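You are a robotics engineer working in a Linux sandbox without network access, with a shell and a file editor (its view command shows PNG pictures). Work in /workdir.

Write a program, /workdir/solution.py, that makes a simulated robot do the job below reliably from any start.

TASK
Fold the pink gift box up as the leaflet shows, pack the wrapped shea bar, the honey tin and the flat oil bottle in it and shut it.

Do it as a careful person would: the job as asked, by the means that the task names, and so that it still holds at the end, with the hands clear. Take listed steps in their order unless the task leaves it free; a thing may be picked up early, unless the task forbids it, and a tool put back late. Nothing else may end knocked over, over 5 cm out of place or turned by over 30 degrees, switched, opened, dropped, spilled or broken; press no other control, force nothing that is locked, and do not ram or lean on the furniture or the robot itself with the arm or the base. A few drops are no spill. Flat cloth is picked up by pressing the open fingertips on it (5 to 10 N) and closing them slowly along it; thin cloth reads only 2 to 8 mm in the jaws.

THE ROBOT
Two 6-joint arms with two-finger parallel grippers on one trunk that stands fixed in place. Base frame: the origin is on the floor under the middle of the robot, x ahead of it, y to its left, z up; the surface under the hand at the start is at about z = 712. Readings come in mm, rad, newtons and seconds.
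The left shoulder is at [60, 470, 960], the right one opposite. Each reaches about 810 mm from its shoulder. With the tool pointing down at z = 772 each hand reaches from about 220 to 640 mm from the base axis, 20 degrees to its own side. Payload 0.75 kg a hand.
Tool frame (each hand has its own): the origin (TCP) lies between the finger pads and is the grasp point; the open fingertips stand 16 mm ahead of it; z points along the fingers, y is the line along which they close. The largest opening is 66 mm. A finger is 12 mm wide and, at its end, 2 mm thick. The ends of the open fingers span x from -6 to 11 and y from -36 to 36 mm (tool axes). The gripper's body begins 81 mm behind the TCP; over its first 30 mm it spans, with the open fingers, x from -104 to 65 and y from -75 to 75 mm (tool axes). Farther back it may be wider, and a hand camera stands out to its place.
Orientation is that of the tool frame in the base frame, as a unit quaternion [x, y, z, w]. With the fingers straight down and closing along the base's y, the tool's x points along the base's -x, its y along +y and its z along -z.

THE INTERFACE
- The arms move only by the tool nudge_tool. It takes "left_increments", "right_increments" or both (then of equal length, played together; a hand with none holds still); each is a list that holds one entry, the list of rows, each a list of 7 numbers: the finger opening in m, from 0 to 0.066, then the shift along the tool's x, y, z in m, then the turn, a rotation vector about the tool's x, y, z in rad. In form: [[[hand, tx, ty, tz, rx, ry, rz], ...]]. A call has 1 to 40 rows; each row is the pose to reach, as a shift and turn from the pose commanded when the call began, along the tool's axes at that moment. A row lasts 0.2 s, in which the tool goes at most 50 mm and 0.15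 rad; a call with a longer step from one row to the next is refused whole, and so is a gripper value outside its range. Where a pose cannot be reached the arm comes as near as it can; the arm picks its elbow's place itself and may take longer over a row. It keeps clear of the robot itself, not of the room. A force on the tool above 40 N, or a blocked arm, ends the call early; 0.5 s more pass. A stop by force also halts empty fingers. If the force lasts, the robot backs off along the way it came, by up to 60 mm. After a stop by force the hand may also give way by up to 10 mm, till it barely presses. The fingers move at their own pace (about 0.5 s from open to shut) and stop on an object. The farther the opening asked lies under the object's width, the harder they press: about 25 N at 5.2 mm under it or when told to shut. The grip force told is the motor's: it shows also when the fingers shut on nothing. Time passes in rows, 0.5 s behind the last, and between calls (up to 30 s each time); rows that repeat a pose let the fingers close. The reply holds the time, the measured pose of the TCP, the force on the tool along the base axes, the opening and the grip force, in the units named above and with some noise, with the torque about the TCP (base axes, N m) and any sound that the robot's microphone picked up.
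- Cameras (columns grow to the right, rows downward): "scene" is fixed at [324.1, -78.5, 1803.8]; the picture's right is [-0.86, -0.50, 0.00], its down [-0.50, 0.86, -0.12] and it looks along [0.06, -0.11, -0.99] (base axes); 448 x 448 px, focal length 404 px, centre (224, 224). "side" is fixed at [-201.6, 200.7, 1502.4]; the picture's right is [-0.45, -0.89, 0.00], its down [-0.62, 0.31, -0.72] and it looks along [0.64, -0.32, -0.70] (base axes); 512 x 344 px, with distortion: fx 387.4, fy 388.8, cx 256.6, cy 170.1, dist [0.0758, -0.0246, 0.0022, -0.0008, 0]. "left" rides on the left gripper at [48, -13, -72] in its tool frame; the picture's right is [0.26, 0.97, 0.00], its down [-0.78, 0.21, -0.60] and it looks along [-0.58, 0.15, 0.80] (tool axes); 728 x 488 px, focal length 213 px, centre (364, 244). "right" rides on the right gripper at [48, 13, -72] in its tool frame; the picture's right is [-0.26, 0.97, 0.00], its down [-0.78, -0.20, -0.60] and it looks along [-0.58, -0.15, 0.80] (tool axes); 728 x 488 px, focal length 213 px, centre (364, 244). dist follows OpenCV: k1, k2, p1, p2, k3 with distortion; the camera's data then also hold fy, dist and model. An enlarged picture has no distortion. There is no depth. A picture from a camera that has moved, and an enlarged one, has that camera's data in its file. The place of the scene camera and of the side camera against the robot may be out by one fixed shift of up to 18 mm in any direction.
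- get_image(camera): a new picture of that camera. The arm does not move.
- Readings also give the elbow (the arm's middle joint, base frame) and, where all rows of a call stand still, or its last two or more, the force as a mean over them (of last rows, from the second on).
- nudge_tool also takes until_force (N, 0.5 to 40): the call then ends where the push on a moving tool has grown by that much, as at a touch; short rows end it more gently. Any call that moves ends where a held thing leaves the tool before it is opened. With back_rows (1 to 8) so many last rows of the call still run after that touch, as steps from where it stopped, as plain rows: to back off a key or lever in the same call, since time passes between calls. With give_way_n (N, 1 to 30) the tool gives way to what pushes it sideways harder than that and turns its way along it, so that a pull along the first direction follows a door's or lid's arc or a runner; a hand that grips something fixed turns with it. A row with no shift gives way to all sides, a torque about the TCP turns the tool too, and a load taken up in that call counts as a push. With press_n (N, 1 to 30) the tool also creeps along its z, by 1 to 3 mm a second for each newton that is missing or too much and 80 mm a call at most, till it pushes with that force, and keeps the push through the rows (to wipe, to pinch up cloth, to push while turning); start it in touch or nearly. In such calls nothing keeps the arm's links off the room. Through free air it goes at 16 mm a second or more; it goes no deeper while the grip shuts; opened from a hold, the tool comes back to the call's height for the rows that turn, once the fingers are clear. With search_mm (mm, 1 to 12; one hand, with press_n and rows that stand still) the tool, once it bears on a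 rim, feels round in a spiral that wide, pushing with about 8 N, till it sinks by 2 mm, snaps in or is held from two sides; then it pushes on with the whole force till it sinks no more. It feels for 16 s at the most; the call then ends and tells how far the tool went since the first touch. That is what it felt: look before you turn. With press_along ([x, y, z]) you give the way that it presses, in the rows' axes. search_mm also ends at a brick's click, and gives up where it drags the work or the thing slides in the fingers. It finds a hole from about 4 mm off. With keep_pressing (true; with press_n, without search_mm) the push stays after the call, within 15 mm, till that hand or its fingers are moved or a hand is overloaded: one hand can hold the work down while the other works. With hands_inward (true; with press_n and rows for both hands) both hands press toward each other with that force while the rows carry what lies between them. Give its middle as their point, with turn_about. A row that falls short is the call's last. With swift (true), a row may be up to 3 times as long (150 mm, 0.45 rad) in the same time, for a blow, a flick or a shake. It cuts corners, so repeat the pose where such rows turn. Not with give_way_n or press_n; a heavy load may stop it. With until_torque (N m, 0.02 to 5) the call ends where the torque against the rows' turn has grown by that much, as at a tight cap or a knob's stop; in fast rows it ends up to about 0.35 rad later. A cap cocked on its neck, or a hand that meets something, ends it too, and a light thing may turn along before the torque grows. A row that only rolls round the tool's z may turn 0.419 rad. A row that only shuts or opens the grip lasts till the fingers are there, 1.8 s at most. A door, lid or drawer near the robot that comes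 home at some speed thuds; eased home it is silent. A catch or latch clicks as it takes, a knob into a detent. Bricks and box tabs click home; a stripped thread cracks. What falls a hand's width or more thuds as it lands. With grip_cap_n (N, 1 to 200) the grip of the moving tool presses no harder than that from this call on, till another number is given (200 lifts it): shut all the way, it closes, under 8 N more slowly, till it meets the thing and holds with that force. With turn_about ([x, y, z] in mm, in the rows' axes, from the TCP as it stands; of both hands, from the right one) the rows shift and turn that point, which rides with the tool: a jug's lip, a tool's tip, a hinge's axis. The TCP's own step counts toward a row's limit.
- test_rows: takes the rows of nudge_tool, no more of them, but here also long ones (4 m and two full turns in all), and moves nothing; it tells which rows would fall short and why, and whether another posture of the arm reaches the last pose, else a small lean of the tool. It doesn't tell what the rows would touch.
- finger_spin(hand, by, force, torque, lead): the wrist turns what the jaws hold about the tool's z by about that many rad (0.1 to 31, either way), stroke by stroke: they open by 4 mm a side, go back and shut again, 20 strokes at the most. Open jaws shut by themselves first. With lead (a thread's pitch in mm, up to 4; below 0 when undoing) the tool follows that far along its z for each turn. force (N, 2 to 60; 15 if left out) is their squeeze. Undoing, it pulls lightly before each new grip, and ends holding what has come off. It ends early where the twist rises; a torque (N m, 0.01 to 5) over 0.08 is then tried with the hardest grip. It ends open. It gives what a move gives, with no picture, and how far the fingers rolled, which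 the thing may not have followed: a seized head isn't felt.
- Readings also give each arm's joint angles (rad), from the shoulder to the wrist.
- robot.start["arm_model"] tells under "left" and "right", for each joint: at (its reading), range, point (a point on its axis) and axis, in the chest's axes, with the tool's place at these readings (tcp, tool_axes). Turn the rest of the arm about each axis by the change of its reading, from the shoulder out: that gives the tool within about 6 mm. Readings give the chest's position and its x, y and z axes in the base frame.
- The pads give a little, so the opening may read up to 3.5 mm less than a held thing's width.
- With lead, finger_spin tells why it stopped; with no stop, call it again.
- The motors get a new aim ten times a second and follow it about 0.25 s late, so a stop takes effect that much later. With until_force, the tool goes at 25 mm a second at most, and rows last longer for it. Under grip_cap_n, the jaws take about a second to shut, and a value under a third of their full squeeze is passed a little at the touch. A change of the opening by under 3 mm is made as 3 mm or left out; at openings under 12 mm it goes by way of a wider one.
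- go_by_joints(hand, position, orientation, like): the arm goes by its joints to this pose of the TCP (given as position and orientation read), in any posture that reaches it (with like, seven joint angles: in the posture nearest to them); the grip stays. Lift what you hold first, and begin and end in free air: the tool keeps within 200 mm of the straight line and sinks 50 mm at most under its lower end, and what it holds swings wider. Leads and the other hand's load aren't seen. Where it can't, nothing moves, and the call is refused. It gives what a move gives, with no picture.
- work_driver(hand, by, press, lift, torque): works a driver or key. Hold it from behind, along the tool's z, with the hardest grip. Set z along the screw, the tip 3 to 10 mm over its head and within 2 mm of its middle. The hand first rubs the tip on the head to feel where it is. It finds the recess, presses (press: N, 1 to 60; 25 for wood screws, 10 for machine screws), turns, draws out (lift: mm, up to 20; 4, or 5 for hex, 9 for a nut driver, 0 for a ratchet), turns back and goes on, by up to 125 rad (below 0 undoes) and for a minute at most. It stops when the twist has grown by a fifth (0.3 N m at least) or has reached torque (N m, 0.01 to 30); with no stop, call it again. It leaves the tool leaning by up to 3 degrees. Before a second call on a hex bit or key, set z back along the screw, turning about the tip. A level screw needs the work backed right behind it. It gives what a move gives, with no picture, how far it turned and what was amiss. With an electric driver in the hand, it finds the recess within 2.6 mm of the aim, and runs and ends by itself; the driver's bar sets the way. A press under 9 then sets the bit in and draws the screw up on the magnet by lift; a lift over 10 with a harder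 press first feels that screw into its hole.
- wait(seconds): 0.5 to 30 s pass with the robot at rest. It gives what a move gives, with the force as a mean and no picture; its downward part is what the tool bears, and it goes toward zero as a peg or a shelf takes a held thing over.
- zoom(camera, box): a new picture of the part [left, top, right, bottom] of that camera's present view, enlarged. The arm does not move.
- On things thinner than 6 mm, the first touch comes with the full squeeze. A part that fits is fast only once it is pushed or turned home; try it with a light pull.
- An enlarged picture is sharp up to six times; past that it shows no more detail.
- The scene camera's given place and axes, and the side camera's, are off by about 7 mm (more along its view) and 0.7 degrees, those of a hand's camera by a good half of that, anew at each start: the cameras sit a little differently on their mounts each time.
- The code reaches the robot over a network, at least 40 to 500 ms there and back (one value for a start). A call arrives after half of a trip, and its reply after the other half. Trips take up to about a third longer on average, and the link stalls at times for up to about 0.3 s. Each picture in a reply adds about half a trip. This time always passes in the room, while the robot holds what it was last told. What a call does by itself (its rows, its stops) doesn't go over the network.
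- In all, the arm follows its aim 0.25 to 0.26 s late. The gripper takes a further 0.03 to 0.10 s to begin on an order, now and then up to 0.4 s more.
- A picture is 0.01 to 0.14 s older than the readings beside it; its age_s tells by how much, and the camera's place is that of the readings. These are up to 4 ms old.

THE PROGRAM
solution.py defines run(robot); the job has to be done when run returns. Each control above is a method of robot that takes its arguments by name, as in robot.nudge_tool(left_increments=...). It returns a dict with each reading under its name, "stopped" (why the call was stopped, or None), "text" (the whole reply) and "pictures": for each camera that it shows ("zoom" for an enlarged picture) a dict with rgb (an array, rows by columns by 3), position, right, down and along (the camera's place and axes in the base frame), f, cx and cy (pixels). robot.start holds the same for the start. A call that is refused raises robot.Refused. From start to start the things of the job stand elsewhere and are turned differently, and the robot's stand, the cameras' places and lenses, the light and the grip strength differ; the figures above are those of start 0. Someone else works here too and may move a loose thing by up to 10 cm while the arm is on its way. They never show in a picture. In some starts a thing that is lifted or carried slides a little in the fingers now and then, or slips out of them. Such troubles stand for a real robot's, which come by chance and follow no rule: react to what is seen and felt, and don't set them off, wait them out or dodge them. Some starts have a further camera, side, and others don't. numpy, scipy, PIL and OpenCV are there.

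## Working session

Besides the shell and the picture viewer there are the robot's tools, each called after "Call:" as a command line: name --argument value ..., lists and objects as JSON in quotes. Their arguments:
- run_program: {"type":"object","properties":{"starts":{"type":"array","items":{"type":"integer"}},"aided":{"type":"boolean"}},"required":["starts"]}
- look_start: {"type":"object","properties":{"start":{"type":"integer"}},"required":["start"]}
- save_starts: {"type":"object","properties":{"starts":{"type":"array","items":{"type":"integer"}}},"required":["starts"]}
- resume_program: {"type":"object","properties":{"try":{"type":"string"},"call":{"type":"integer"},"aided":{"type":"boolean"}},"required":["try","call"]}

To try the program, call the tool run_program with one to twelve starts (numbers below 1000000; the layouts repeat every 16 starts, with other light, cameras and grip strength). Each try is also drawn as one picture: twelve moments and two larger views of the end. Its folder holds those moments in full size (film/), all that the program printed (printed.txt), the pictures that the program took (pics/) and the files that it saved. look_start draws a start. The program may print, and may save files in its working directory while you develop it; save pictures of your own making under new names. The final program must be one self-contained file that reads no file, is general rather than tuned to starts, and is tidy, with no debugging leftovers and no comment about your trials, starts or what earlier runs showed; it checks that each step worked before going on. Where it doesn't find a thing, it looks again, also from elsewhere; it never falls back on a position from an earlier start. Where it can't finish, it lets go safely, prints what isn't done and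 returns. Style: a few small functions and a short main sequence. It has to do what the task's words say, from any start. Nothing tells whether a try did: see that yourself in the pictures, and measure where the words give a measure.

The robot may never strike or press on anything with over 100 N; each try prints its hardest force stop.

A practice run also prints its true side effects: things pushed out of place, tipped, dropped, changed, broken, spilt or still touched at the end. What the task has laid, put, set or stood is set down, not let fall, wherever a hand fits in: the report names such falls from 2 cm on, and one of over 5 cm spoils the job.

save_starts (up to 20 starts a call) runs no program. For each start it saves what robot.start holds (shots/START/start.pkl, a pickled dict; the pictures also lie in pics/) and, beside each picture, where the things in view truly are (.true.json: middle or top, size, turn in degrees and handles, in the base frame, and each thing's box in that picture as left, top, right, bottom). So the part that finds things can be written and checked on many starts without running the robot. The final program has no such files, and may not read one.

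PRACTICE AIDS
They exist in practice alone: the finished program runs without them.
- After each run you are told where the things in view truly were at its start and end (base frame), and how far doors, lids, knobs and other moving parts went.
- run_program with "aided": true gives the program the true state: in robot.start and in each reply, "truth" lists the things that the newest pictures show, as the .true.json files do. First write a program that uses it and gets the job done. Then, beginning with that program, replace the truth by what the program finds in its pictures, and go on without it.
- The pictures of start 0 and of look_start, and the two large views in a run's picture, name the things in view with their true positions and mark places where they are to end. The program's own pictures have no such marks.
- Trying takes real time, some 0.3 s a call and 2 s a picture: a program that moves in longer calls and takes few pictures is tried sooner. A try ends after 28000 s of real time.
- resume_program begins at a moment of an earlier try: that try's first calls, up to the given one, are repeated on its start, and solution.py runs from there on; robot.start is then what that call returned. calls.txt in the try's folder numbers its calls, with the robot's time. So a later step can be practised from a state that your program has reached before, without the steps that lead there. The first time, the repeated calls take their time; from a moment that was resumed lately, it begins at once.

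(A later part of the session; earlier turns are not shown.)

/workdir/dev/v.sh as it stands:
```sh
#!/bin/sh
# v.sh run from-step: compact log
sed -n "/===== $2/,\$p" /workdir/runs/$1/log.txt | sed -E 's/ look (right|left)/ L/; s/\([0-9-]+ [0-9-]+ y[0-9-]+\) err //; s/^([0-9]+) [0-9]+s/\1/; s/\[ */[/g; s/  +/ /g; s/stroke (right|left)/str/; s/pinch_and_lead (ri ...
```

```bash
cd /workdir && dev/v.sh 078_start19 7 220; echo ------; awk '$1>=692 && $1<=760' runs/078_start19/log2.txt | cut -c1-200 | head -90
```

```text
===== 7 raise_back call 692 1653s real 939s (369 -12 713 y176 t0) LS=89 RS=89 LFE=90 RFE=90 LBE=83 RBE=81 FW=89 WT=87 IW=92 FLAP=73 LW=90 RW=88
692 L BW [11.4 -4.6] -0.2 BW=-1/0; 697 pinch 30 20 ; 704 L BW [10.5 -3.3] -0.1 BW=17/18 FLAP=79/73; 
711 swing_lid RAISED Stopped('stopped in row 3 (left hand): the held thing left the tool; the commanded pose is now the measured one') (371 -5 751 y177 t32) LS=89 RS=89 LFE=90 RFE=90 LBE=84 RBE=84 FW=89 WT=85 IW=94 BW=28
Trouble raising the back wall stopped in row 3 (left hand): the held thing left the tool; the commanded pose is now the measured o
733 L [10.8 -0.4] 0.0 BW=18/26; 735 hold left 0 ; 739 L BW [10. -7.7] -0.2 BW=23/18; 746 swing_lid (366 81 767 y176 t49) LS=89 RS=89 LFE=90 RFE=90 LBE=85 RBE=85 FW=89 WT=85 IW=94 BW=40 LID=-8 FLAP=72 LW=90 RW=88; 764 L BW LID [10.5 -2.4] -0.3 BW=25/26 LID=-8/-10; 
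Trouble raising the back wall the back wall has not taken its crease
776 L [11.8 -1.8] -0.3; 780 hold left 0 ; 784 L BW [10.7 -6.4] -0.4 BW=29/26; 791 swing_lid (364 65 715 y175 t1) LS=89 RS=89 LFE=91 RFE=91 LBE=84 RBE=84 FW=90 WT=84 IW=95 BW=90 LID=45 FLAP=72 LW=90 RW=88; 809 L BW LID [10.3 -1.9] 0.5 BW=41/41 LID=18/19; 
===== 8 pack call 814 1967s real 1101s (363 65 713 y175 t0) LS=89 RS=89 LFE=90 RFE=90 LBE=85 RBE=85 FW=89 WT=85 IW=95 BW=41 LID=19 FLAP=72 LW=90 RW=88
814 find_items tin s0.83 [492 200 722][14 2] t0 bottle s0.62 [488 104 721][15 1] t0 bar s0.85 [573 36 722][16 3] t0; 816 L [10.5 -0.3] 0.5; 818 take left bottle bottle s0.57 [490 104 721][8 -3] t0 w35.3; 824 set_down left bottle bottle s0.57 [404 41 724] t0 w43.1; 833 find_items tin s0.83 [492 200 722][17 3] t0 bottle s0.57 [404 41 724][10 -2] t0 bar s0.85 [573 36 722][18 4] t0; 838 L [9.9 -0.7] 0.0; 840 take left tin tin s0.86 [492 200 722][11 -1] t0 w49.6; 846 set_down left tin tin s0.86 [354 92 725] t0 w58.5; 855 find_items tin s0.84 [354 92 725][14 0] t0 bottle s0.55 [404 41 724][10 -2] t0 bar s0.84 [573 36 722][16 4] t0; 860 L [10. -0.4] -0.0; 862 drag left 8 w19.9; 870 find_items tin s0.84 [354 92 725][14 0] t0 bottle s0.56 [404 41 724][10 -2] t0 bar s0.84 [530 73 722][15 3] t0; 874 L [10. -0.5] 0.1; 876 take left bar bar s0.70 [532 71 722][10 0] t0 w40.7; 
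881 set_down left bar RAISED Stopped('stopped in row 5 (left hand): the held thing left the tool; the commanded pose is now the measured one') (359 63 713 y178 t0) LS=89 RS=89 LFE=90 RFE=90 LBE=85 RBE=85 FW=89 WT=84 IW=9
883 set_down left bar RAISED Failed('the wrapped shea bar has slipped from the fingers') (359 63 713 y178 t0) LS=89 RS=89 LFE=90 RFE=90 LBE=85 RBE=85 FW=89 WT=84 IW=95 BW=39 LID=18 FLAP=72 LW=90 RW=88
Trouble packing the gifts the wrapped shea bar has slipped from the fingers
894 find_items tin s0.84 [354 92 725][13 0] t0 bottle s0.55 [404 41 724][10 -2] t0 bar s0.83 [533 69 722][15 4] t0; 897 L [10.4 -0.5] 0.0; 899 take left bar bar s0.71 [534 66 722][10 1] t0 w40.7; 
904 set_down left bar RAISED Stopped('the wrapped shea bar has met something') (240 26 713 y-171 t0) LS=90 RS=89 LFE=90 RFE=90 LBE=86 RBE=85 FW=89 WT=84 IW=95 BW=44 LID=18 FLAP=72 LW=90 RW=88
911 set_down left bar bar s0.71 [531 68 722] t0 w47.3; 
 fit 922 False 21/313 in 0.75 ar 0.25 s 2
920 find_items RAISED Failed('the flat oil bottle is not to be seen') (240 26 713 y-170 t0) LS=90 RS=89 LFE=90 RFE=90 LBE=86 RBE=85 FW=89 WT=84 IW=95 BW=41 LID=18 FLAP=72 LW=90 RW=90
Trouble packing the gifts the flat oil bottle is not to be seen
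944 find_items RAISED Failed('the flat oil bottle is not to be seen') (240 26 713 y-170 t0) LS=89 RS=89 LFE=90 RFE=90 LBE=85 RBE=85 FW=89 WT=84 IW=95 BW=40 LID=18 FLAP=72 LW=89 RW=89
Trouble packing the gifts the flat oil bottle is not to be seen
GAVE UP; 
===== end call 964 2278s real 1266s (240 26 713 y-170 t0) LS=89 RS=89 LFE=90 RFE=90 LBE=85 RBE=85 FW=89 WT=84 IW=95 BW=40 LID=18 FLAP=72 LW=89 RW=89

------
694 R 1664s travel/view_of [116.7   5.6 276.5] e [0.5 1.5 1.7] F [-1 -4 -1] w 0.2 0N 
696 R 1667s travel/view_of [ 45.6 251.7 275.6] e [-0.2  1.7 -1. ] F [3 3 0] w 0.2 0N 
692 1667s look right BW (380 -16 y176) err [11.4 -4.6] -0.2 BW=-1/0
699 R 1682s travel/pinch_and_lead [-82.8 216.   49.4] e [-0.3  2.1  0.8] F [-2 -1  2] w 30.2 0N (370 -12 713 y176 t0) RBE=80
700 R 1683s guarded/pinch_and_lead [-82.1 191.   20.1] e [0.4 1.5 0.6] F [-2 -2  3] w 30.2 0N 
701 R 1686s pinch_and_lead/lift_lid [-82.2 189.9  19.8] e [0.3 0.4 0.3] F [-3 -3  4] w 2.1 20N LW=89
702 R 1691s pinch_and_lead/lift_lid [-82.4 174.1  64.1] e [0.1 0.9 1.3] F [ 2  1 -1] w 2.1 21N RBE=85 WT=85 IW=94 LID=4 LW=90
703 R 1693s withdraw/pinch_and_lead [-82.2 174.6  63.6] e [0.3 1.4 0.8] F [ 3  2 -2] w 19.9 0N LID=0
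704 R 1694s withdraw/pinch_and_lead [-81.8 182.4  90.2] e [0.7 1.4 0.5] F [ 3  3 -1] w 19.9 0N LBE=84
697 1694s pinch_and_lead right  30 20 
706 R 1708s travel/view_of [117.    4.  284.8] e [0.7 0.9 1.2] F [-2 -4 -1] w 0.2 0N BW=18
708 R 1711s travel/view_of [ 45.6 250.6 284.9] e [-0.2  1.7 -0.5] F [3 2 0] w 0.2 0N 
704 1710s look right BW (380 -15 y176) err [10.5 -3.3] -0.1 BW=17/18 FLAP=79/73
710 L 1712s withdraw/raise_back [-0.9 -3.4  7.3] e [2.3 2.6 1.9] F [ 1  1 -2] w 65.7 0N 
711 L 1713s withdraw/raise_back [ -2.6 -13.1  33.9] e [0.3 0.  1.5] F [ 3 -5 -1] w 65.7 0N 
712 L 1720s travel/press [  1.1 -86.6  70.8] e [ 1.1 -0.4 -1.1] F [-1  0  1] w 11.8 0N 
713 L 1721s touch/press [  1.8 -72.3  53.6] e [ 1.8  0.5 -0.4] F [-2  2  2] w 11.8 0N 
714 L 1722s touch/press [  2.2 -71.7  46.3] e [ 2.2  1.  -0.7] F [-3  4  6] w 12.5 2N RBE=84
715 L 1723s press/swing_lid [  1.8 -72.2  44.8] e [ 1.8  0.5 -1.6] F [ 2 -1 12] w 13.5 6N (370 -12 715 y176 t1)
717 R 1737s travel/swing_lid [  0.5 310.9  23.1] e [0.5 1.7 0.5] F [-2  0  2] w 65.5 0N (370 -11 715 y176 t1)
718 R 1739s guarded/swing_lid [  0.9 281.3  19.1] e [0.9 2.4 0.1] F [-1 -1  2] w 65.5 0N 
719 R 1740s guarded/swing_lid [  0.8 257.2  17. ] e [0.8 1.7 0.6] F [-2  0  2] w 65.5 0N 
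720 R 1741s guarded/swing_lid [ -0.1 228.2  45.7] e [-0.1  1.8  0.5] F [ 2  1 -2] w 65.5 0N 
721 R 1742s guarded/swing_lid [  1.8 177.  122.3] e [ 1.8  2.4 -1.4] F [ 1 -1 -3] w 65.5 0N (370 -11 717 y176 t3) LID=6
722 R 1744s guarded/swing_lid [ -0.7 105.6 152.5] e [0. 0. 0.] F [-1  0  0] w 65.5 0N (371 -5 751 y177 t32) BW=28 LID=2 FLAP=72
711 swing_lid  RAISED Stopped('stopped in row 3 (left hand): the held thing left the tool; the commanded pose is now the measured one') (371 -5 751 y177 t32) LS=89 RS=89 LFE=90 RFE=90 LBE=84 RBE=84 FW
723 L 1745s let_go/attempt [  8.5 -81.8  30.4] e [ 0.8  0.1 -1.2] F [ 2 -1 -3] w 25.8 0N 
724 L 1747s let_go/attempt [  8.6 -91.7  61.7] e [ 1.1 -0.3 -1.5] F [ 3 -2 -3] w 65.7 0N 
725 R 1748s let_go/attempt [  0.1 105.3 153.5] e [ 0.7 -0.5 -1.9] F [ 3  1 -1] w 65.5 0N (371 -4 751 y176 t32) BW=27
726 R 1750s let_go/attempt [  1.  116.7 183.1] e [ 1.6  0.6 -3.1] F [ 0  0 -3] w 65.5 0N (370 0 751 y175 t32) BW=26
727 L 1758s travel/park [ 149.9 -405.4  286.3] e [ 0.2  0.3 -1.7] F [2 0 1] w 65.7 0N (370 0 752 y175 t32) RBE=85
729 L 1759s travel/park [ 150.1 -407.1  286.6] e [ 0.4 -1.4 -1.4] F [ 0 -2  1] w 65.7 0N 
731 R 1770s travel/park [ 93.5 392.  285.6] e [ 0.5 -0.3 -2.4] F [2 0 1] w 65.5 0N (365 32 713 y175 t0) LID=0
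733 R 1771s travel/park [ 94.  393.5 285.9] e [ 1.   1.3 -2.1] F [1 1 0] w 65.5 0N 
734 L 1778s travel/view_of [ 51.5 -47.2 327. ] e [ 1.3 -0.3 -0.4] F [-1  4 -2] w 0.0 26N LBE=83 RBE=84
733 1778s look left (375 31 y175) err [10.8 -0.4] 0.0 BW=18/26
736 L 1784s travel/press [-0.3 -6.9 31.9] e [-0.3 -1.8 -0.4] F [ 0 -1  2] w 65.9 0N BW=18
737 L 1784s touch/press [ 0.3 -0.3 10.6] e [ 0.3 -0.3  0.6] F [-3  2  1] w 65.9 0N 
738 L 1786s touch/press [ 0.3 -0.2  5.2] e [ 0.3 -0.2  2.2] F [-4  6  9] w 65.7 0N 
739 L 1787s press/hold [ 0.2 -0.5  5.2] e [ 0.2 -0.5  0. ] F [ 1 -2 17] w 65.7 0N 
735 1786s hold left 0 
741 R 1797s travel/view_of [ 31.5  -1.9 310. ] e [ 1.4 -0.3 -0.1] F [-2 -6  0] w 0.0 9N 
743 R 1802s travel/view_of [-42.1 209.7 294.9] e [-1.3  1.  -1.5] F [4 2 1] w 0.0 8N (365 33 713 y175 t0)
739 1802s look right BW (375 25 y175) err [10.  -7.7] -0.2 BW=23/18
745 L 1804s withdraw/raise_back [-1.5 -4.1  7.9] e [-1.3  2.3  2.6] F [ 1 -1 -2] w 65.9 0N (365 32 713 y175 t0)
746 L 1805s withdraw/raise_back [ -0.8 -13.4  33.3] e [-0.6  0.2  1. ] F [ 2 -4 -3] w 65.9 0N 
747 L 1812s travel/press [  1.6 -87.2  70.1] e [ 1.6 -1.1 -1.7] F [-1  0  2] w 12.7 0N 
748 L 1813s touch/press [  0.4 -72.6  55.1] e [0.4 0.2 1.2] F [-3  3  3] w 12.7 0N (365 31 713 y175 t0) BW=17
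749 L 1814s touch/press [ -1.3 -69.8  54.9] e [-1.3  3.   7.9] F [-4  7 18] w 11.8 0N (366 28 713 y175 t0) LFE=91 RFE=91 FW=90
750 L 1815s press/swing_lid [  4.1 -77.6  47.7] e [ 4.1 -4.8 -7.2] F [ 0 -1  0] w 12.9 1N LFE=90 RFE=90 FW=89
751 R 1820s travel/swing_lid [  0.6 309.7  25. ] e [0.6 0.8 0.2] F [-1  1  2] w 65.9 0N 
752 R 1821s guarded/swing_lid [  1.2 279.5  20.9] e [ 1.2  0.9 -0.2] F [-2 -1  1] w 65.9 0N 
753 R 1822s guarded/swing_lid [  1.4 255.9  17.5] e [ 1.4  0.6 -0.7] F [-2  0  2] w 65.9 0N (366 29 713 y175 t0)
754 R 1824s guarded/swing_lid [  0.8 225.8  45.9] e [ 0.8 -0.3 -0.4] F [ 2  1 -2] w 65.9 0N (366 29 714 y175 t0) LID=1
755 R 1825s guarded/swing_lid [  1.9 175.7 122.9] e [ 1.9  1.1 -0.8] F [ 0  0 -3] w 65.9 0N (366 28 716 y175 t2) FW=90 LID=6
756 R 1826s guarded/swing_lid [ -1.  104.2 153.6] e [-1.   0.9  0.5] F [-3 -3  1] w 65.9 0N (364 24 751 y174 t32) LBE=84 FW=89 BW=35 LID=2
757 R 1827s guarded/swing_lid [  3.3  35.5 142.7] e [ 3.3 -0.4  0.3] F [-2 -2  2] w 65.9 0N (364 54 765 y174 t46) LBE=85 RBE=86 BW=40 LID=-8
758 R 1828s guarded/swing_lid [  2.    1.6 119.4] e [ 2.  -0.1  0.1] F [-2 -2  0] w 65.9 0N (366 81 767 y176 t49) RBE=85
746 1828s swing_lid  (366 81 767 y176 t49) LS=89 RS=89 LFE=90 RFE=90 LBE=85 RBE=85 FW=89 WT=85 IW=94 BW=40 LID=-8 FLAP=72 LW=90 RW=88
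759 R 1832s raise_back/attempt [ -0.6 278.4  21.8] e [-0.6 -0.2  0.7] F [ 2  0 -3] w 65.9 0N (364 68 713 y176 t0) LBE=84 BW=26
760 L 1833s withdraw/raise_back [  0.7 -71.8  55.6] e [0.7 0.9 0.7] F [ 0  1 -2] w 12.7 0N 
```

```bash
cd /workdir && awk '$1>=876 && $1<=918' runs/078_start19/log2.txt | cut -c1-200 | head -70
```

```text
877 L 2106s travel/take [-178.7  -22.    56.8] e [-1.8 -2.8 -0.7] F [0 0 1] w 65.5 0N 
879 L 2107s take/relocate [-174.7  -13.6   38.1] e [-0.3  0.7  0.5] F [-4  2  2] w 52.6 0N 
880 L 2109s guarded/take [-175.1  -13.     9.7] e [-0.7  1.3  0.2] F [-5  5  2] w 52.6 0N 
881 L 2111s take/relocate [-176.2  -13.     9.4] e [-1.8  1.3 -0.1] F [-1  1  1] w 40.7 12N bar(532 71 722 y21 t0)
876 2111s take left bar  bar s0.70 [532  71 722][10  0] t0 w40.7
882 L 2113s set_down/relocate [-174.2  -14.2   29.6] e [0.2 0.1 0.1] F [ 5 -5 -3] w 40.7 12N bar(530 72 742 y21 t0)
883 L 2115s travel/set_down [-161.    -7.1   71. ] e [0. 0. 0.] F [ 2 -2  0] w 12.9 0N bar(533 69 722 y20 t0)
881 set_down left bar  RAISED Stopped('stopped in row 5 (left hand): the held thing left the tool; the commanded pose is now the measured one') (359 63 713 y178 t0) LS=89 RS=89 LFE=90 RFE=90 LBE=85 RB
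884 L 2116s set_down/relocate [-161.    -7.6   89. ] e [ 0.  -0.5 -2.1] F [ 0  0 -1] w 0.0 2N 
885 L 2118s travel/set_down [-174.6  -15.2   38.1] e [-0.2 -0.9 -1.9] F [-3  3  1] w 0.0 2N 
887 L 2120s travel/set_down [-176.2  -14.5   40.2] e [-1.9 -0.2  0.2] F [-5  5  2] w 0.0 2N 
883 set_down left bar  RAISED Failed('the wrapped shea bar has slipped from the fingers') (359 63 713 y178 t0) LS=89 RS=89 LFE=90 RFE=90 LBE=85 RBE=85 FW=89 WT=84 IW=95 BW=39 LID=18 FLAP=72 LW=90 RW=8
888 L 2121s let_go/attempt [-176.8  -13.8   42.1] e [-0.5  0.7 -1.1] F [ 1 -1 -2] w 14.1 0N 
889 L 2123s let_go/attempt [-171.1  -18.8   69.7] e [ 2.  -3.4 -8.1] F [ 3 -1 -2] w 65.9 0N 
890 R 2124s let_go/attempt [ 94.1 468.3 288.2] e [-0.1 -0.2  0.1] F [-1  1 -2] w 14.1 0N 
891 R 2126s let_go/attempt [ 93.8 468.5 323. ] e [-0.2 -0.  -0.2] F [ 0  0 -2] w 65.9 0N 
892 L 2131s travel/park [ 117.6 -336.3  280.9] e [-2.7 -2.7 -7.1] F [2 0 1] w 65.9 0N 
894 L 2133s travel/park [ 123.6 -336.4  283.3] e [ 3.3 -2.7 -4.7] F [ 1  1 -2] w 65.9 0N 
896 L 2136s travel/view_of [  43.9 -146.2  236.8] e [-0.2  0.8 -0.9] F [-1  2 -1] w 30.0 0N 
894 2136s find_items   tin s0.84 [354  92 725][13  0] t0 bottle s0.55 [404  41 724][10 -2] t0 bar s0.83 [533  69 722][15  4] t0
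898 L 2139s travel/view_of [128.8  46.9 328.5] e [ 2.1  1.4 -1.2] F [ 0  5 -2] w 0.0 19N 
897 2139s look left (369 62 y178) err [10.4 -0.5] 0.0
900 L 2144s travel/take [-182.   -20.7   56.7] e [-1.7 -4.2 -1.1] F [0 0 1] w 65.9 0N 
902 L 2146s take/relocate [-173.6  -12.    34.8] e [ 2.9 -1.7 -3. ] F [-2  2  2] w 54.0 0N 
903 L 2147s guarded/take [-176.8   -8.5   11.2] e [-0.2  1.8  1.4] F [-4  3  2] w 54.0 0N 
904 L 2150s take/relocate [-177.2   -8.2   10.7] e [-0.7  2.2  0.9] F [-4  5  1] w 40.7 13N bar(534 66 722 y20 t0)
899 2149s take left bar  bar s0.71 [534  66 722][10  1] t0 w40.7
905 L 2151s set_down/relocate [-175.1  -10.3   29.2] e [ 1.4  0.1 -0.6] F [ 5 -4 -4] w 40.7 13N bar(532 69 741 y20 t1)
906 L 2159s travel/set_down [40.9 30.1 70. ] e [-0.1  0.   0.2] F [ 2 -2 -2] w 40.5 12N (238 28 713 y-171 t0) LS=90 LBE=86 RBE=86 BW=45 tin(229 57 725 y-138 t0) bottle(287 16 724 y-174 t0) bar(317 36 
907 L 2161s guarded/set_down [40.7 33.3 54. ] e [-0.3  3.2  6.6] F [-3  2 11] w 39.5 12N bottle(288 15 724 y-174 t0) bar(316 33 771 y-92 t2)
908 L 2163s guarded/set_down [40.5 34.1 29. ] e [-0.5  4.   4.1] F [-1  2  5] w 35.5 12N (239 27 713 y-171 t0) RBE=85 BW=44 tin(230 56 725 y-137 t0) bottle(288 15 724 y-173 t0) bar(316 34 770 y-92 t7)
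909 L 2164s guarded/set_down [40.2 35.3 24.5] e [-0.8  5.3  7.1] F [-4  3  9] w 35.1 12N (239 27 714 y-171 t0)
910 L 2164s touch/set_down [39.8 35.8 24.1] e [-1.2  5.8  6.7] F [-3  4  9] w 34.6 12N (239 27 713 y-171 t0) bottle(289 15 724 y-174 t0) bar(316 33 770 y-92 t7)
911 L 2166s touch/set_down [38.8 37.5 23.7] e [-2.2  7.5 13.4] F [-3  6 21] w 34.4 13N (240 26 713 y-171 t0) tin(230 55 725 y-137 t0) bottle(290 13 724 y-173 t0) bar(317 32 770 y-92 t7)
904 set_down left bar  RAISED Stopped('the wrapped shea bar has met something') (240 26 713 y-171 t0) LS=90 RS=89 LFE=90 RFE=90 LBE=86 RBE=85 FW=89 WT=84 IW=95 BW=44 LID=18 FLAP=72 LW=90 RW=88
912 L 2167s set_down/relocate [42.8 32.1 30. ] e [ 1.8  2.  -0.4] F [ 1 -2 -2] w 34.4 14N (240 26 713 y-170 t0) BW=43 bottle(289 14 724 y-173 t0) bar(314 37 777 y-92 t7)
913 L 2176s travel/set_down [-177.3  -10.3   69.2] e [-0.8  0.  -0.6] F [-2  2 -1] w 34.4 13N bar(531 71 816 y20 t3)
914 L 2177s guarded/set_down [-177.1   -9.9   46.4] e [-0.6  0.4 -0.6] F [0 0 0] w 34.4 12N bar(530 71 793 y20 t3)
915 L 2178s guarded/set_down [-177.4  -10.2   23.8] e [-0.9  0.2 -0.6] F [-4  5  1] w 34.4 12N bar(531 71 771 y20 t3)
916 L 2179s guarded/set_down [-176.9  -10.5   15.6] e [-0.3 -0.1 -1.2] F [-5  4  1] w 34.4 13N bar(531 71 763 y20 t3)
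917 L 2180s touch/set_down [-177.1  -10.5   15.5] e [-0.5 -0.1 -1.3] F [-4  4  2] w 34.4 12N 
918 L 2181s touch/set_down [-175.7  -11.4    5. ] e [ 0.8 -1.1 -4.8] F [-5  4  3] w 34.4 12N bar(529 72 752 y20 t3)
911 2183s set_down left bar  bar s0.71 [531  68 722] t0 w47.3
```

```bash
cd /workdir && for s in 21 23 24; do echo "## $s"; dev/v.sh 078_start$s 7 200; done
```

```text
## 21
===== 7 raise_back call 985 2578s real 1337s (378 -20 713 y170 t0) LS=89 RS=89 LFE=90 RFE=90 LBE=83 RBE=81 FW=89 WT=86 IW=94 LID=4 FLAP=72 LW=90 RW=92
985 L BW [-0.2 0. ] -0.2 BW=-0/0; 991 pinch 30 20 ; 998 L BW [-0.5 -1.1] 0.1 BW=23/19; 
1005 swing_lid RAISED Stopped('stopped in row 3 (left hand): the held thing left the tool; the commanded pose is now the measured one') (378 -14 751 y170 t31) LS=89 RS=89 LFE=90 RFE=90 LBE=84 RBE=84 F
Trouble raising the back wall stopped in row 3 (left hand): the held thing left the tool; the commanded pose is now the measured o
 fit 1029 False 19/186 in 1.15 ar 0.31 s 0
1027 L [0. 1.8] -0.7; 1029 hold left 0 ; 1034 L BW [-0.6 -1.4] -0.4 BW=19/17; 1041 swing_lid (390 64 715 y167 t1) LS=89 RS=89 LFE=90 RFE=90 LBE=84 RBE=84 FW=90 WT=85 IW=94 BW=90 LID=47 FLAP=72 LW=90 RW=92; 1060 L BW LID [1.3 0.4] 0.4 BW=41/42 LID=20/20; 
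===== 8 pack call 1065 2820s real 1442s (390 64 713 y166 t0) LS=89 RS=89 LFE=90 RFE=90 LBE=85 RBE=85 FW=89 WT=85 IW=94 BW=42 LID=20 FLAP=72 LW=90 RW=92
1065 find_items tin s0.85 [499 222 722][-2 7] t0 bottle s0.69 [516 146 721][-2 7] t0 bar s0.84 [574 218 722][-1 7] t0; 1067 L [-0.1 2.4] 0.3; 1069 take left bottle bottle s0.56 [518 145 721][-1 3] t0 w35.4; 1074 set_down left bottle bottle s0.56 [428 31 724] t0 w43.3; 1083 find_items tin s0.85 [499 222 722][-3 5] t0 bottle s0.60 [428 31 724][-4 4] t0 bar s0.84 [574 218 722][-1 6] t0; 1086 L [0. 2.2] 0.4; 1088 take left tin tin s0.74 [501 223 722][-1 1] t0 w49.3; 1093 set_down left tin tin s0.74 [393 92 725] t0 w58.2; 1102 find_items tin s0.85 [393 92 725][-4 3] t0 bottle s0.59 [428 31 724][-3 5] t0 bar s0.86 [574 218 722][-1 7] t0; 1104 L [-0. 2.3] 0.4; 1106 take left bar bar s0.81 [575 214 722][2 4] t0 w39.3; 1111 set_down left bar bar s0.81 [344 53 725] t0 w47.3; 1121 find_items tin s0.82 [392 92 725][-2 2] t0 bottle s0.60 [427 31 724][-2 4] t0 bar s0.79 [344 53 725][-4 2] t0; 
===== 9 shut_lid call 1124 2971s real 1496s (390 64 713 y166 t0) LS=89 RS=89 LFE=90 RFE=90 LBE=85 RBE=85 FW=89 WT=85 IW=94 BW=41 LID=20 FLAP=72 LW=90 RW=92
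1124 L BW LID [-0.9 -0.1] 0.5 BW=42/41 LID=19/20; 1128 swing_lid (390 64 714 y166 t0) LS=89 RS=89 LFE=90 RFE=90 LBE=85 RBE=85 FW=89 WT=85 IW=94 BW=90 LID=46 FLAP=72 LW=90 RW=92; 1142 tuck_flap (388 58 713 y166 t0) LS=89 RS=89 LFE=90 RFE=90 LBE=85 RBE=85 FW=89 WT=85 IW=94 BW=86 LID=82 FLAP=92 LW=90 RW=92; 1164 L BW LID [-1. 0.9] 0.1 BW=89/87 LID=91/93 RBE=80/89; 
===== end call 1170 3111s real 1556s (388 58 713 y166 t0) LS=89 RS=89 LFE=90 RFE=90 LBE=89 RBE=89 FW=89 WT=85 IW=94 BW=87 LID=93 FLAP=87 LW=90 RW=92

## 23
===== 7 raise_back call 710 1773s real 1028s (380 -22 713 y177 t0) LS=89 RS=89 LFE=90 RFE=90 LBE=84 RBE=83 FW=89 WT=87 IW=92 FLAP=76 LW=88 RW=90
710 L BW [0.9 9.1] 0.4 BW=-0/0; 716 pinch 30 20 ; 722 L BW [0.7 8.5] 0.8 BW=22/21; 730 swing_lid (380 -23 714 y177 t0) LS=89 RS=89 LFE=91 RFE=91 LBE=85 RBE=84 FW=90 WT=87 IW=92 BW=90 LID=46 FLAP=76 LW=88 RW=90; 748 L BW LID [0.8 10.6] 0.8 BW=40/42 LID=20/19; 
===== 8 pack call 753 1908s real 1104s (380 -23 713 y177 t0) LS=89 RS=89 LFE=90 RFE=90 LBE=85 RBE=85 FW=89 WT=87 IW=92 BW=42 LID=19 FLAP=76 LW=88 RW=90
753 find_items tin s0.81 [507 213 722][2 17] t0 bottle s0.73 [548 136 721][-1 15] t0 bar s0.75 [581 237 722][2 17] t0; 755 L [-0.8 9.4] 1.0; 757 take left bottle bottle s0.56 [549 134 721][-8 14] t0 w35.2; 762 set_down left bottle bottle s0.56 [421 -57 724] t0 w43.2; 771 find_items tin s0.81 [507 213 722][1 16] t0 bottle s0.55 [421 -57 724][0 14] t0 bar s0.75 [581 237 722][2 16] t0; 773 L [-0.6 9.3] 1.1; 775 take left tin tin s0.78 [509 212 722][-6 12] t0 w49.6; 780 set_down left tin tin s0.78 [376 5 725] t0 w57.6; 789 find_items tin s0.86 [376 5 725][2 14] t0 bottle s0.57 [421 -57 724][0 14] t0 bar s0.77 [581 237 722][2 16] t0; 792 L [-0.6 9.9] 1.1; 794 take left bar bar s0.78 [580 235 722][-2 12] t0 w39.4; 799 set_down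 left bar bar s0.78 [333 -47 725] t0 w47.3; 808 find_items tin s0.82 [372 5 725][5 14] t0 bottle s0.58 [418 -56 724][3 14] t0 bar s0.77 [333 -47 725][4 13] t0; 
===== 9 shut_lid call 811 2052s real 1170s (376 -22 713 y178 t0) LS=89 RS=89 LFE=90 RFE=90 LBE=85 RBE=85 FW=89 WT=87 IW=92 BW=41 LID=19 FLAP=76 LW=88 RW=90
811 L BW LID [0.8 10.2] 0.3 BW=41/41 LID=18/19; 815 swing_lid (376 -23 713 y178 t0) LS=89 RS=89 LFE=90 RFE=90 LBE=85 RBE=85 FW=90 WT=87 IW=92 BW=90 LID=46 FLAP=76 LW=88 RW=90; 827 tuck_flap (376 -22 713 y178 t0) LS=89 RS=89 LFE=90 RFE=90 LBE=85 RBE=85 FW=89 WT=87 IW=92 BW=88 LID=80 FLAP=94 LW=88 RW=90; 848 L BW LID [-0.7 10. ] 0.4 BW=90/89 LID=90/92 RBE=80/90; 
===== end call 854 2165s real 1223s (376 -22 713 y178 t0) LS=89 RS=89 LFE=90 RFE=90 LBE=90 RBE=90 FW=89 WT=87 IW=92 BW=89 LID=92 FLAP=88 LW=88 RW=90

## 24
===== 7 raise_back call 866 2199s real 1233s (376 -6 713 y179 t0) LS=90 RS=90 LFE=90 RFE=90 LBE=84 RBE=79 FW=89 WT=88 IW=91 FLAP=74 LW=90 RW=91
866 L BW [4.8 -3.7] -0.3 BW=0/0; 872 pinch 30 20 ; 878 L BW [4.3 -5. ] -0.4 WT=89/81 IW=89/98 BW=19/19; 886 swing_lid (378 -10 715 y179 t1) LS=89 RS=89 LFE=90 RFE=91 LBE=85 RBE=84 FW=90 WT=81 IW=98 BW=90 LID=46 FLAP=73 LW=90 RW=90; 904 L BW LID [4.5 -1.7] -0.3 WT=89/81 IW=89/98 BW=41/42 LID=19/19; 
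===== 8 pack call 909 2341s real 1300s (378 -10 713 y179 t0) LS=89 RS=89 LFE=90 RFE=90 LBE=85 RBE=85 FW=90 WT=81 IW=98 BW=42 LID=19 FLAP=73 LW=90 RW=90
909 find_items tin s0.84 [606 204 722][13 -7] t0 bottle s0.77 [513 145 721][10 -8] t0 bar s0.85 [594 129 722][12 -8] t0; 911 L [3.4 -1.3] -0.7 WT=89/81 IW=89/98; 913 take left bottle bottle s0.57 [513 143 721][4 -4] t0 w35.2; 918 set_down left bottle bottle s0.57 [418 -35 724] t0 w43.2; 927 find_items tin s0.84 [606 204 722][13 -7] t0 bottle s0.55 [418 -35 724][7 -8] t0 bar s0.87 [594 129 722][11 -8] t0; 929 L [3.8 -1.1] -0.6 WT=89/81 IW=89/98; 931 take left bar bar s0.62 [596 131 722][4 -10] t0 w39.2; 936 set_down left bar bar s0.62 [332 -34 725] t0 w47.2; 945 find_items tin s0.84 [606 204 722][16 -7] t0 bottle s0.56 [414 -34 724][11 -8] t0 bar s0.86 [332 -34 725][11 -8] t0; 947 L [3.9 -1. ] -0.1 WT=89/81 IW=89/98; 949 take left tin tin s0.78 [606 205 722][6 -8] t0 w49.2; 954 set_down left tin tin s0.78 [366 22 725] t0 w58.4; 963 find_items tin s0.80 [366 22 725][9 -7] t0 bottle s0.55 [414 -34 724][7 -8] t0 bar s0.85 [332 -34 725][7 -8] t0; 
===== 9 shut_lid call 965 2473s real 1354s (371 -10 713 y178 t0) LS=89 RS=89 LFE=90 RFE=90 LBE=85 RBE=85 FW=90 WT=81 IW=98 BW=41 LID=19 FLAP=73 LW=90 RW=90
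965 L BW LID [5.3 -2. ] 0.1 WT=89/81 IW=89/98 BW=42/41 LID=17/19; 969 swing_lid (371 -10 713 y178 t0) LS=89 RS=89 LFE=90 RFE=90 LBE=85 RBE=85 FW=90 WT=81 IW=98 BW=90 LID=46 FLAP=73 LW=90 RW=90; 981 tuck_flap (371 -9 713 y178 t0) LS=89 RS=89 LFE=90 RFE=90 LBE=85 RBE=85 FW=89 WT=81 IW=98 BW=89 LID=78 FLAP=96 LW=90 RW=90; 1002 L BW LID [6.2 -2.2] 0.0 WT=89/81 IW=89/98 BW=89/87 LID=89/91 RBE=82/89 LW=81/90; 
===== end call 1008 2591s real 1403s (370 -9 713 y178 t0) LS=89 RS=89 LFE=90 RFE=90 LBE=89 RBE=89 FW=90 WT=81 IW=98 BW=87 LID=91 FLAP=88 LW=90 RW=90
```

```bash
cd /workdir && dev/v.sh 078_start21 2 200 | head -20 | cut -c1-2500; echo; awk '$1>=73 && $1<=92' runs/078_start21/log2.txt | cut -c1-170 | head -50; echo ---- 079;  cat runs/079_start21/log2.txt | cut -c1-170 | head -30; echo ---- 080; cat runs/080_start21/log2.txt | cut -c1-170 | head -30
```

```text
===== 2 fetch_blank call 65 195s real 79s (469 -172 713 y-174 t0)
65 L RS LS [3.3 1.6] 0.1 RS=1/0 LS=-1/0; 69 L RS [2.4 1.4] 0.0 RS=0/0; 73 str RS 0 ; 82 L RS [1.9 0.9] -0.0 RS=2/1; 86 str RS 2 ; 95 L RS [2.6 0.8] 0.0 RS=2/1; 99 str RS 2 ; 108 L RS [1.7 0.8] -0.2 RS=1/1; 112 str RS 1 ; 121 L RS [1.8 1. ] -0.3 RS=1/1; 125 str RS 1 ; 134 L RS [2.4 0.9] 0.4 RS=1/1; 138 str RS 1 ; 147 L RS [2. 0.4] 0.3 RS=2/1; 151 str RS 2 ; 160 L RS [2.5 0.8] 0.1 RS=0/1; 164 str RS 0 ; 173 L RS [2.5 0.1] -0.0 RS=1/1; 177 str RS 1 ; 
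Trouble bringing the blank within reach a flap does not stay up
193 L RS LS [3.2 0.1] 0.0 RS=14/15 LS=-1/0; 197 L RS [2.8 0.2] -0.0 RS=12/15; 201 str RS 12 ; 210 L RS [1.9 0.1] -0.6 RS=19/24; 214 str RS 19 ; 224 L RS [1.7 0.5] -0.6 RS=24/29; 228 str RS 24 ; 238 L RS [0.7 0. ] -0.4 RS=37/35; 242 str RS 37 ; 253 L RS [-0.5 1.1] -0.2 RS=55/52; 258 crease right RS 55 ; 271 L RS [-0.5 0.8] -0.3 RS=81/81; 276 L [-0.1 0.8] -0.2; 278 pinch 66 56 ; 284 L [-0.8 1.1] -0.1; 
===== 3 fold_sides call 286 728s real 293s (385 -106 714 y180 t0) LS=1 RS=81
287 L [-0.3 1.6] -0.1; 291 hold left -150 ; 295 L RS [-1.9 0.2] -0.3 RS=81/81; 299 crease right RS 81 ; 311 L RS [-2.3 0.6] -0.2 RS=84/84; 315 crease right RS 84 ; 328 L RS [-1.4 0.9] -0.2 RS=86/87 RFE=-2/-13 RBE=-0/-13; 332 L LS [-1.5 0. ] 0.2 RFE=-2/-13 RBE=-0/-13 LS=0/1; 336 str LS 0 ; 345 L LS [-1.2 0.6] -0.3 RFE=-3/-13 RBE=-0/-13 LS=14/15; 349 str LS 14 ; 358 L LS [0.4 0.4] 0.1 RFE=-3/-13 RBE=-0/-13 LS=28/26; 362 str LS 28 ; 374 L LS [0.5 0.1] 0.1 RFE=-3/-13 RBE=-0/-13 LS=62/59; 378 crease right LS 62 ; 391 L LS [-0.1 2. ] -0.2 RFE=-3/-13 RBE=-0/-13 LS=82/82; 395 crease right LS 82 ; 407 L LS [0.2 1.6] -0.4 RFE=-3/-13 RBE=-0/-13 LS=88/87 LFE=-1/-14 LBE=-1/-14; 
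===== 4 fold_ears call 411 1057s real 496s (374 -107 714 y177 t0) LS=87 RS=87 LFE=-14 RFE=-13 LBE=-14 RBE=-13
415 L [-1.5 1.4] -0.4 RFE=-3/-13 RBE=-1/-13 LFE=-1/-14 LBE=-1/-14; 418 pinch 66 56 ; 425 L [-0.8 1.6] 0.2 RFE=-3/-13 RBE=-1/-13 LFE=-1/-14 LBE=-1/-14; 428 L [0.6 1.3] 0.2 RFE=-3/-13 RBE=-1/-13 LFE=-1/-14 LBE=-1/-14; 430 hold left -150 ; 434 L RBE [-0.7 0.9] 0.2 RFE=-3/-13 RBE=-9/-13 LFE=-2/-14 LBE=-1/-14; 438 pinch 40 18 ; 446 L RBE [-0.4 0.7] 0.2 RFE=-3/-13 RBE=81/84 LFE=-2/-14 LBE=-1/-14; 450 L LBE [-0.8 0.9] 0.6 RFE=-4/-13 LFE=-2/-14 LBE=-13/-14; 455 pinch 40 18 ; 462 L LBE [0.2 1.4] 0.3 RFE=-4/-13 LFE=-2/-14 LBE=82/84; 470 L [-1.6 1.8] 0.5 RFE=-4/-13 LFE=-2/-14; 472 hold right 190 ; 477 L RFE [0. 0.1] 0.3 RFE=-11/-13 LFE=-2/-14; 481 pinch 40 18 ; 489 L RFE [-0.3 0.7] 0.1 RFE=87/85 LFE=-2/-14; 493 L LFE [0.3 0.6] -0.1 LFE=-13/-13; 498 pinch 40 18 ; 505 L LFE [-0.1 1.8] 0.2 LFE=86/84; 
===== 5 lock_front call 509 1393s real 682s (366 -22 719 y179 t2) LS=86 RS=86 LFE=84 RFE=85 LBE=84 RBE=83 BW=-2 LID=4
509 L IW [0.2 2.3] 0.1 FW=7/0 IW=-4/0; 513 str IW 0 ; 522 L IW [-0.1 1.8] 0.0 IW=-1/7; 526 str IW 0 ; 535 L IW [0.6 1.9] -0.1 IW=6/12; 539 str IW 5 ; 548 L IW [1. 2.6] -0.1 IW=14/19; 552 str IW 13 ; 561 L IW [1.2 3.2] -0.1 IW=22/24; 565 str IW 22 ; 574 L IW [1.1 2.9] -0.1 IW=30/28; 579 L [-1.1 0.9] -0.0; 584 hold right 35 ; 589 roll_front_in (382 -14 714 y180 t0) LS=90 RS=90 LFE=90 RFE=90 LBE=84 RBE=82 FW=90 WT=52 IW=123 LID=6; 608 L [-0.8 0.7] -0.6 WT=60/53; 
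 TEXT 620 ['heard: click, click']
608 press_tabs_home (385 -16 714 y-180 t0) LS=90 RS=90 LFE=90 RFE=90 LBE=83 RBE=81 FW=90 WT=89 IW=92 LID=6; 638 L FW [-0.1 2. ] 0.2 FW=89/89; 
===== 6 crease_lid call 642 1685s real 853s (385 -16 714 y-180 t0) LS=90 RS=90 LFE=90 RFE=90 LBE=83 RBE=81 FW=89 WT=87 IW=92 LID=6
642 L [-0.6 3.5] 0.5; 644 hold left 0 ; 648 L RW [-0.9 0.3] 0.0 RW=-0/0; 652 str RW 0 ; 661 L RW [-0.5 1.1] 0.0 RW=16/20; 665 str RW 16 ; 674 L RW [0. 0.9] 0.1 RW=36/35; 678 str RW 36 ; 689 L RW [-0. 0.8] 0.2 RW=58/57; 693 crease right RW 58 ; 705 L RW [-0.3 0.7] 0.3 RW=85/87; 709 L LW [-0.5 0.5] 0.6 LW=0/0; 714 str LW 0 ; 723 L LW [-1.3 0.6] 0.7 LW=4/5; 727 str LW 4 ; 736 L LW [-0.8 0.4] 0.2 LW=27/25; 740 str LW 27 ; 751 L LW [-0.9 0.7] 0.6 LW=27/26; 755 str LW 27 ; 766 L LW [0.1 0.3] 0.2 LW=26/26; 770 str LW 26 ; 781 L LW [-0.5 0.7] -0.1 LW=26/26; 785 str LW 26 ; 796 L LW [0.1 0.2] 0.1 LW=27/26; 800 str LW 27 ; 811 L LW [-0.9 0.6] 0.4 LW=27/26; 815 str LW 27 ; 826 L LW [-0.5 -0.1] 0.3 LW=27/26; 830 str LW 27 ; 
Trouble creasing the lid's wings and flap a flap does not stay up
852 L [-0.2 2.2] -0.2; 854 hold left 0 ; 859 L RW [0.2 1. ] -0.1 RW=85/87; 863 crease right RW 85 ; 875 L RW [0.2 0.8] -0.1 RW=93/92; 879 L LW [-0. 1.] -0.1 LW=25/26; 883 str LW 25 ; 894 L LW [-0.4 0.9] -0.2 LW=58/57; 898 crease right LW 58 ; 911 L LW [-1.7 0.7] -0.1 LW=91/91; 915 L FLAP [-0.3 0.6] -0.4 FLAP=-2/0; 921 str FLAP 0 ; 931 L FLAP [-0.3 1.6] -0.4 FLAP=13/18; 936 str FLAP 13 ; 946 L FLAP [-0.5 1.5] -0.4 FLAP=28/28; 951 str FLAP 28 ; 963 L FLAP [-0.9 0.7] -0.3 FLAP=59/57; 968 crease right FLAP 59 ; 980 L FLAP [-1.2 -1.5] -0.3 FLAP=75/72; 
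===== 7 raise_back call 985 2578s real 1337s (378 -20 713 y170 t0) LS=89 RS=89 LFE=90 RFE=90 LBE=83 RBE=81 FW=89 WT=86 IW=94 LID=4 FLAP=72 LW=90 RW=92
985 L BW [-0.2 0. ] -0.2 BW=-0/0; 991 pinch 30 20 ; 998 L BW [-0.5 -1.1] 0.1 BW=23/19; 
1005 swing_lid RAISED Stopped('stopped in row 3 (left hand): the held thing left the tool; the commanded pose is now the measured one') (378 -14 751 y170 t31) LS=89 RS=89 LFE=90 RFE=90 LBE=84 RBE=84 F
Trouble raising the back wall stopped in row 3 (left hand): the held thing left the tool; the commanded pose is now the measured o

74 R 223s travel/pin [112.9   4.5  16.4] e [ 3.2  4.5 -2.1] F [-2 -3  1] w 65.9 0N 
75 R 224s touch/pin [111.7   2.9   8.4] e [ 2.   2.9 -1.5] F [-2 -1  1] w 65.9 0N 
76 R 226s touch/pin [111.    3.4   4. ] e [1.4 3.4 1.1] F [-3 -2 18] w 66.0 0N 
77 R 228s pin/stroke [111.    2.8   3.2] e [ 9.3  2.8 -0.5] F [-12  -8  16] w 66.0 0N 
78 R 229s pin/stroke [111.2   3.2   2.7] e [1.2 3.2 0.3] F [ 2  0 27] w 65.3 0N 
79 R 232s stroke/fold_flap [102.9   3.   16.2] e [ 0.2  3.  -3.6] F [-7 -5 25] w 48.6 0N (467 -172 713 y-174 t0) RS=1
80 R 234s release/stroke [96.4 -1.7 24.8] e [-1.8 -1.7  5.5] F [-2 -1 -1] w 47.8 0N (469 -171 713 y-174 t0)
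81 R 236s release/stroke [104.3  -0.8  28.3] e [-1.5 -0.8  0.9] F [ 4  4 -3] w 65.9 0N 
82 R 237s release/stroke [93.   0.7 69.7] e [-0.7  0.7  1.5] F [ 0 -1 -2] w 65.9 0N 
73 237s stroke right RS 0 
83 R 240s travel/view_of [-38.2  18.9 212.2] e [-0.9  1.5  5. ] F [-1  0 -2] w 26.9 0N 
85 R 246s travel/view_of [230.1  12.6 213.4] e [ 0.4 -0.8 -0.2] F [0 4 0] w 0.0 0N 
82 245s look right RS (470 -170 y186) err [1.9 0.9] -0.0 RS=2/1
87 R 252s travel/pin [111.    2.6  17.7] e [ 1.4  2.6 -2.2] F [-1 -1  1] w 65.7 0N 
88 R 253s touch/pin [111.3   2.8   8.1] e [ 1.6  2.8 -1.8] F [-3 -2  2] w 65.7 0N 
89 R 254s touch/pin [111.8   3.8   4.1] e [2.2 3.8 1.2] F [-4 -4 18] w 65.9 0N 
90 R 256s pin/stroke [111.7   3.    3.3] e [10.1  3.  -0.5] F [-11  -9  17] w 66.0 1N 
91 R 257s pin/stroke [112.1   3.3   2.7] e [1.3 3.3 0.2] F [ 2 -1 32] w 65.3 0N 
92 R 260s stroke/fold_flap [103.3   3.1  16. ] e [-0.   3.1 -4. ] F [-7 -6 24] w 46.5 0N (467 -171 713 y-174 t0)
86 264s stroke right RS 2 
---- 079
74 R 223s travel/pin [113.1   3.3  16. ] e [ 3.4  3.3 -2.1] F [-2 -2  1] w 65.9 0N 
75 R 224s touch/pin [109.9   0.8  10.1] e [0.2 0.8 0.2] F [-1  0  1] w 65.9 0N 
76 R 226s touch/pin [111.4   3.7   4.2] e [1.7 3.7 1.3] F [-2 -3 17] w 66.0 0N 
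77 R 228s pin/run [110.9   2.7   3.3] e [ 9.2  2.7 -0.6] F [-10  -7  14] w 66.0 0N 
78 R 229s pin/run [111.4   3.3   2.6] e [1.4 3.3 0. ] F [ 3  0 27] w 65.4 0N 
pin in (78.7 4.0) out (144.0 1.2) tilt -2.5 w 65.4 N 0.1 F -3 27 (469 -172 713 y-174 t0)
79 R 230s run/<module> [111.2   3.2   2.5] e [ 3.3  3.2 -0.2] F [-5 -4 31] w 58.8 9N (467 -172 713 y-174 t0)
  -3.0 in (81.9 3.7) out (140.6 1.3) tilt -2.4 w 58.8 N 8.8 F 6 31 (467 -172 713 y-174 t0)
80 R 232s run/<module> [109.9   3.3   2.5] e [ 1.9  3.3 -0.3] F [-4 -4 25] w 54.2 4N (466 -172 713 y-174 t0)
  -2.7 in (82.8 3.6) out (136.9 1.4) tilt -2.4 w 54.2 N 4.4 F 4 25 (466 -172 713 y-174 t0)
81 R 233s run/<module> [109.9   3.3   2.5] e [ 1.9  3.3 -0.5] F [-4 -4 25] w 54.2 5N 
  -2.5 in (82.8 3.6) out (136.9 1.4) tilt -2.4 w 54.2 N 4.8 F 4 25 (466 -172 713 y-174 t0)
82 R 234s run/<module> [109.8   3.3   2.8] e [ 1.8  3.3 -0.3] F [-4 -4 24] w 54.1 5N RS=1
  -2.2 in (82.8 3.6) out (136.8 1.9) tilt -1.8 w 54.1 N 4.6 F 4 24 (466 -172 713 y-174 t0) RS=1
84 R 236s release/run [105.6   0.4   7.7] e [1.6 0.4 1.4] F [-1  0 -2] w 52.8 0N (470 -171 714 y-174 t0)
85 R 237s release/run [109.4   0.1  10.4] e [-0.7  0.1  0.8] F [ 4  2 -2] w 65.8 0N 
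86 R 239s release/run [111.3   0.5  53.8] e [1.3 0.5 0.2] F [ 1  0 -3] w 65.8 0N 
87 R 240s travel/pin [111.2  -0.6  18.4] e [ 1.5 -0.6  0.3] F [-1  0  2] w 65.8 0N 
88 R 242s touch/pin [111.6  -1.5  10.2] e [ 2.  -1.5  0.3] F [ 0 -2  2] w 65.8 0N 
89 R 243s touch/pin [112.8   0.1   4. ] e [3.1 0.1 1.1] F [-1 -2 13] w 65.7 0N 
90 R 245s pin/run [108.3  -0.4   3.9] e [ 6.6 -0.4  0.2] F [-6 -3  8] w 66.0 1N 
91 R 246s pin/run [108.6  -0.2   3. ] e [ 1.2 -0.2  0.6] F [ 2  1 25] w 65.1 0N 
pin in (76.1 4.6) out (141.1 1.3) tilt -2.9 w 65.1 N 0.0 F -2 25 (470 -171 714 y-174 t0) RS=1
92 R 248s run/<module> [105.8  -0.1   2.7] e [ 0.4 -0.1 -0.3] F [-2 -1 24] w 53.4 4N (470 -171 713 y-174 t0)
  -2.0 in (79.1 3.6) out (132.5 1.8) tilt -1.9 w 53.4 N 3.5 F 2 24 (470 -171 713 y-174 t0) RS=1
93 R 249s run/<module> [105.7  -0.1   2.6] e [ 0.3 -0.1 -0.5] F [-3 -3 25] w 53.4 4N 
  -1.8 in (79.1 3.5) out (132.4 1.7) tilt -1.9 w 53.4 N 3.8 F 3 25 (470 -171 713 y-174 t0) RS=1
94 R 250s run/<module> [105.8  -0.1   2.8] e [ 0.4 -0.1 -0.4] F [-4 -3 23] w 53.4 4N RS=2
  -1.6 in (79.1 3.6) out (132.5 2.1) tilt -1.6 w 53.4 N 4.3 F 4 23 (470 -171 713 y-174 t0) RS=2
95 R 251s run/<module> [105.7  -0.1   2.8] e [ 0.3 -0.1 -0.5] F [-4 -4 24] w 53.4 4N 
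---- 080
74 R 223s travel/pin [112.7   3.   16.4] e [ 3.   3.  -1.7] F [-2 -1  1] w 65.9 0N 
75 R 224s touch/pin [110.6   3.3   8.7] e [ 0.9  3.3 -1.2] F [-3 -2  1] w 65.9 0N 
76 R 226s touch/pin [111.9   3.8   3.9] e [2.2 3.8 1. ] F [-4 -3 17] w 66.0 0N 
77 R 227s pin/stroke [97.3  1.6  8.4] e [-8.4  1.6  4.1] F [-3 -1  2] w 65.9 0N (469 -172 714 y-174 t0)
78 R 229s pin/stroke [97.4  1.5  5.3] e [1.  1.5 3.1] F [-3 -2 29] w 65.8 0N (469 -172 713 y-174 t0)
79 R 232s stroke/run [96.8  1.2 17. ] e [ 7.7  1.2 -2.8] F [-12  -8  28] w 49.4 0N (470 -171 713 y-174 t0) RBE=1
80 R 234s release/stroke [83.5  0.3 23.2] e [-1.3  0.3  3.9] F [-1 -1 -1] w 48.9 0N (475 -169 713 y-174 t0)
81 R 235s release/stroke [91.  -0.  28.1] e [-1.  -0.   0.9] F [ 6  3 -2] w 65.9 0N 
82 R 237s release/stroke [79.1  0.6 69.2] e [-0.9  0.6  1.2] F [ 0  0 -2] w 65.9 0N 
73 236s stroke right RS 0 
83 R 240s travel/view_of [-38.1  18.5 212.8] e [-0.8  1.1  5.6] F [ 0  0 -2] w 26.8 0N 
85 R 245s travel/view_of [229.8  12.1 214.3] e [ 0.  -1.4  0.7] F [ 0  4 -1] w 0.0 0N 
   fit 86 True 400/405 in 0.01 ar 0.00 s 2
82 245s look right RS (477 -168 y185) err [2.4 0.7] -0.5 RS=1/0
87 R 254s travel/press [44.6 43.8 32.5] e [0.1 1.3 0.2] F [-1 -1  1] w 20.0 0N 
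88 R 255s touch/press [42.5 41.7  9.5] e [ 2.5  1.7 -0.5] F [-3 -2  2] w 20.0 0N 
89 R 257s touch/press [40.4 41.   5.2] e [0.4 1.  2.2] F [-5 -2 12] w 20.0 0N (476 -169 713 y-174 t0)
90 R 258s press/drag [40.4 41.   5.3] e [0.4 1.  0.1] F [2 0 9] w 20.0 0N 
91 R 260s drag/run [89.5 21.4  6. ] e [-1.5  2.2  0.8] F [4 1 2] w 19.8 0N (440 -159 713 y-175 t0)
92 R 262s withdraw/drag [92.6 18.5  6.1] e [ 1.7 -0.7  0.9] F [ 0  0 -2] w 20.0 0N (439 -158 713 y-175 t0)
93 R 263s withdraw/drag [98.3 21.2 32.9] e [ 1.  -1.4  0.6] F [ 2  2 -2] w 20.0 0N 
86 262s drag right   6  w20.0
94 R 267s travel/view_of [-35.3  46.3 128.2] e [ 0.3  2.9 -1.2] F [-7 -3  0] w 0.0 6N 
96 R 277s travel/view_of [229.8  13.8 213.6] e [ 0.2  0.6 -0.2] F [ 1  2 -1] w 0.0 6N 
   fit 97 True 461/470 in 0.01 ar 0.00 s 13
93 276s look right RS (443 -157 y185) err [4.3 0. ] 0.3 RS=0/0
98 R 285s travel/press [46.6 43.3 31.9] e [ 2.2  0.6 -0.5] F [-1 -1  1] w 20.0 0N 
99 R 287s touch/press [41.3 40.8 10.2] e [1.3 0.8 0.2] F [-3 -2  2] w 20.0 0N 
100 R 288s touch/press [41.5 41.   4.6] e [1.5 1.  1.6] F [-6 -5 15] w 20.0 0N (440 -158 713 y-175 t0)
101 R 289s press/drag [41.3 41.   4.5] e [ 1.3  1.  -0.1] F [ 0  0 19] w 20.0 0N 
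```

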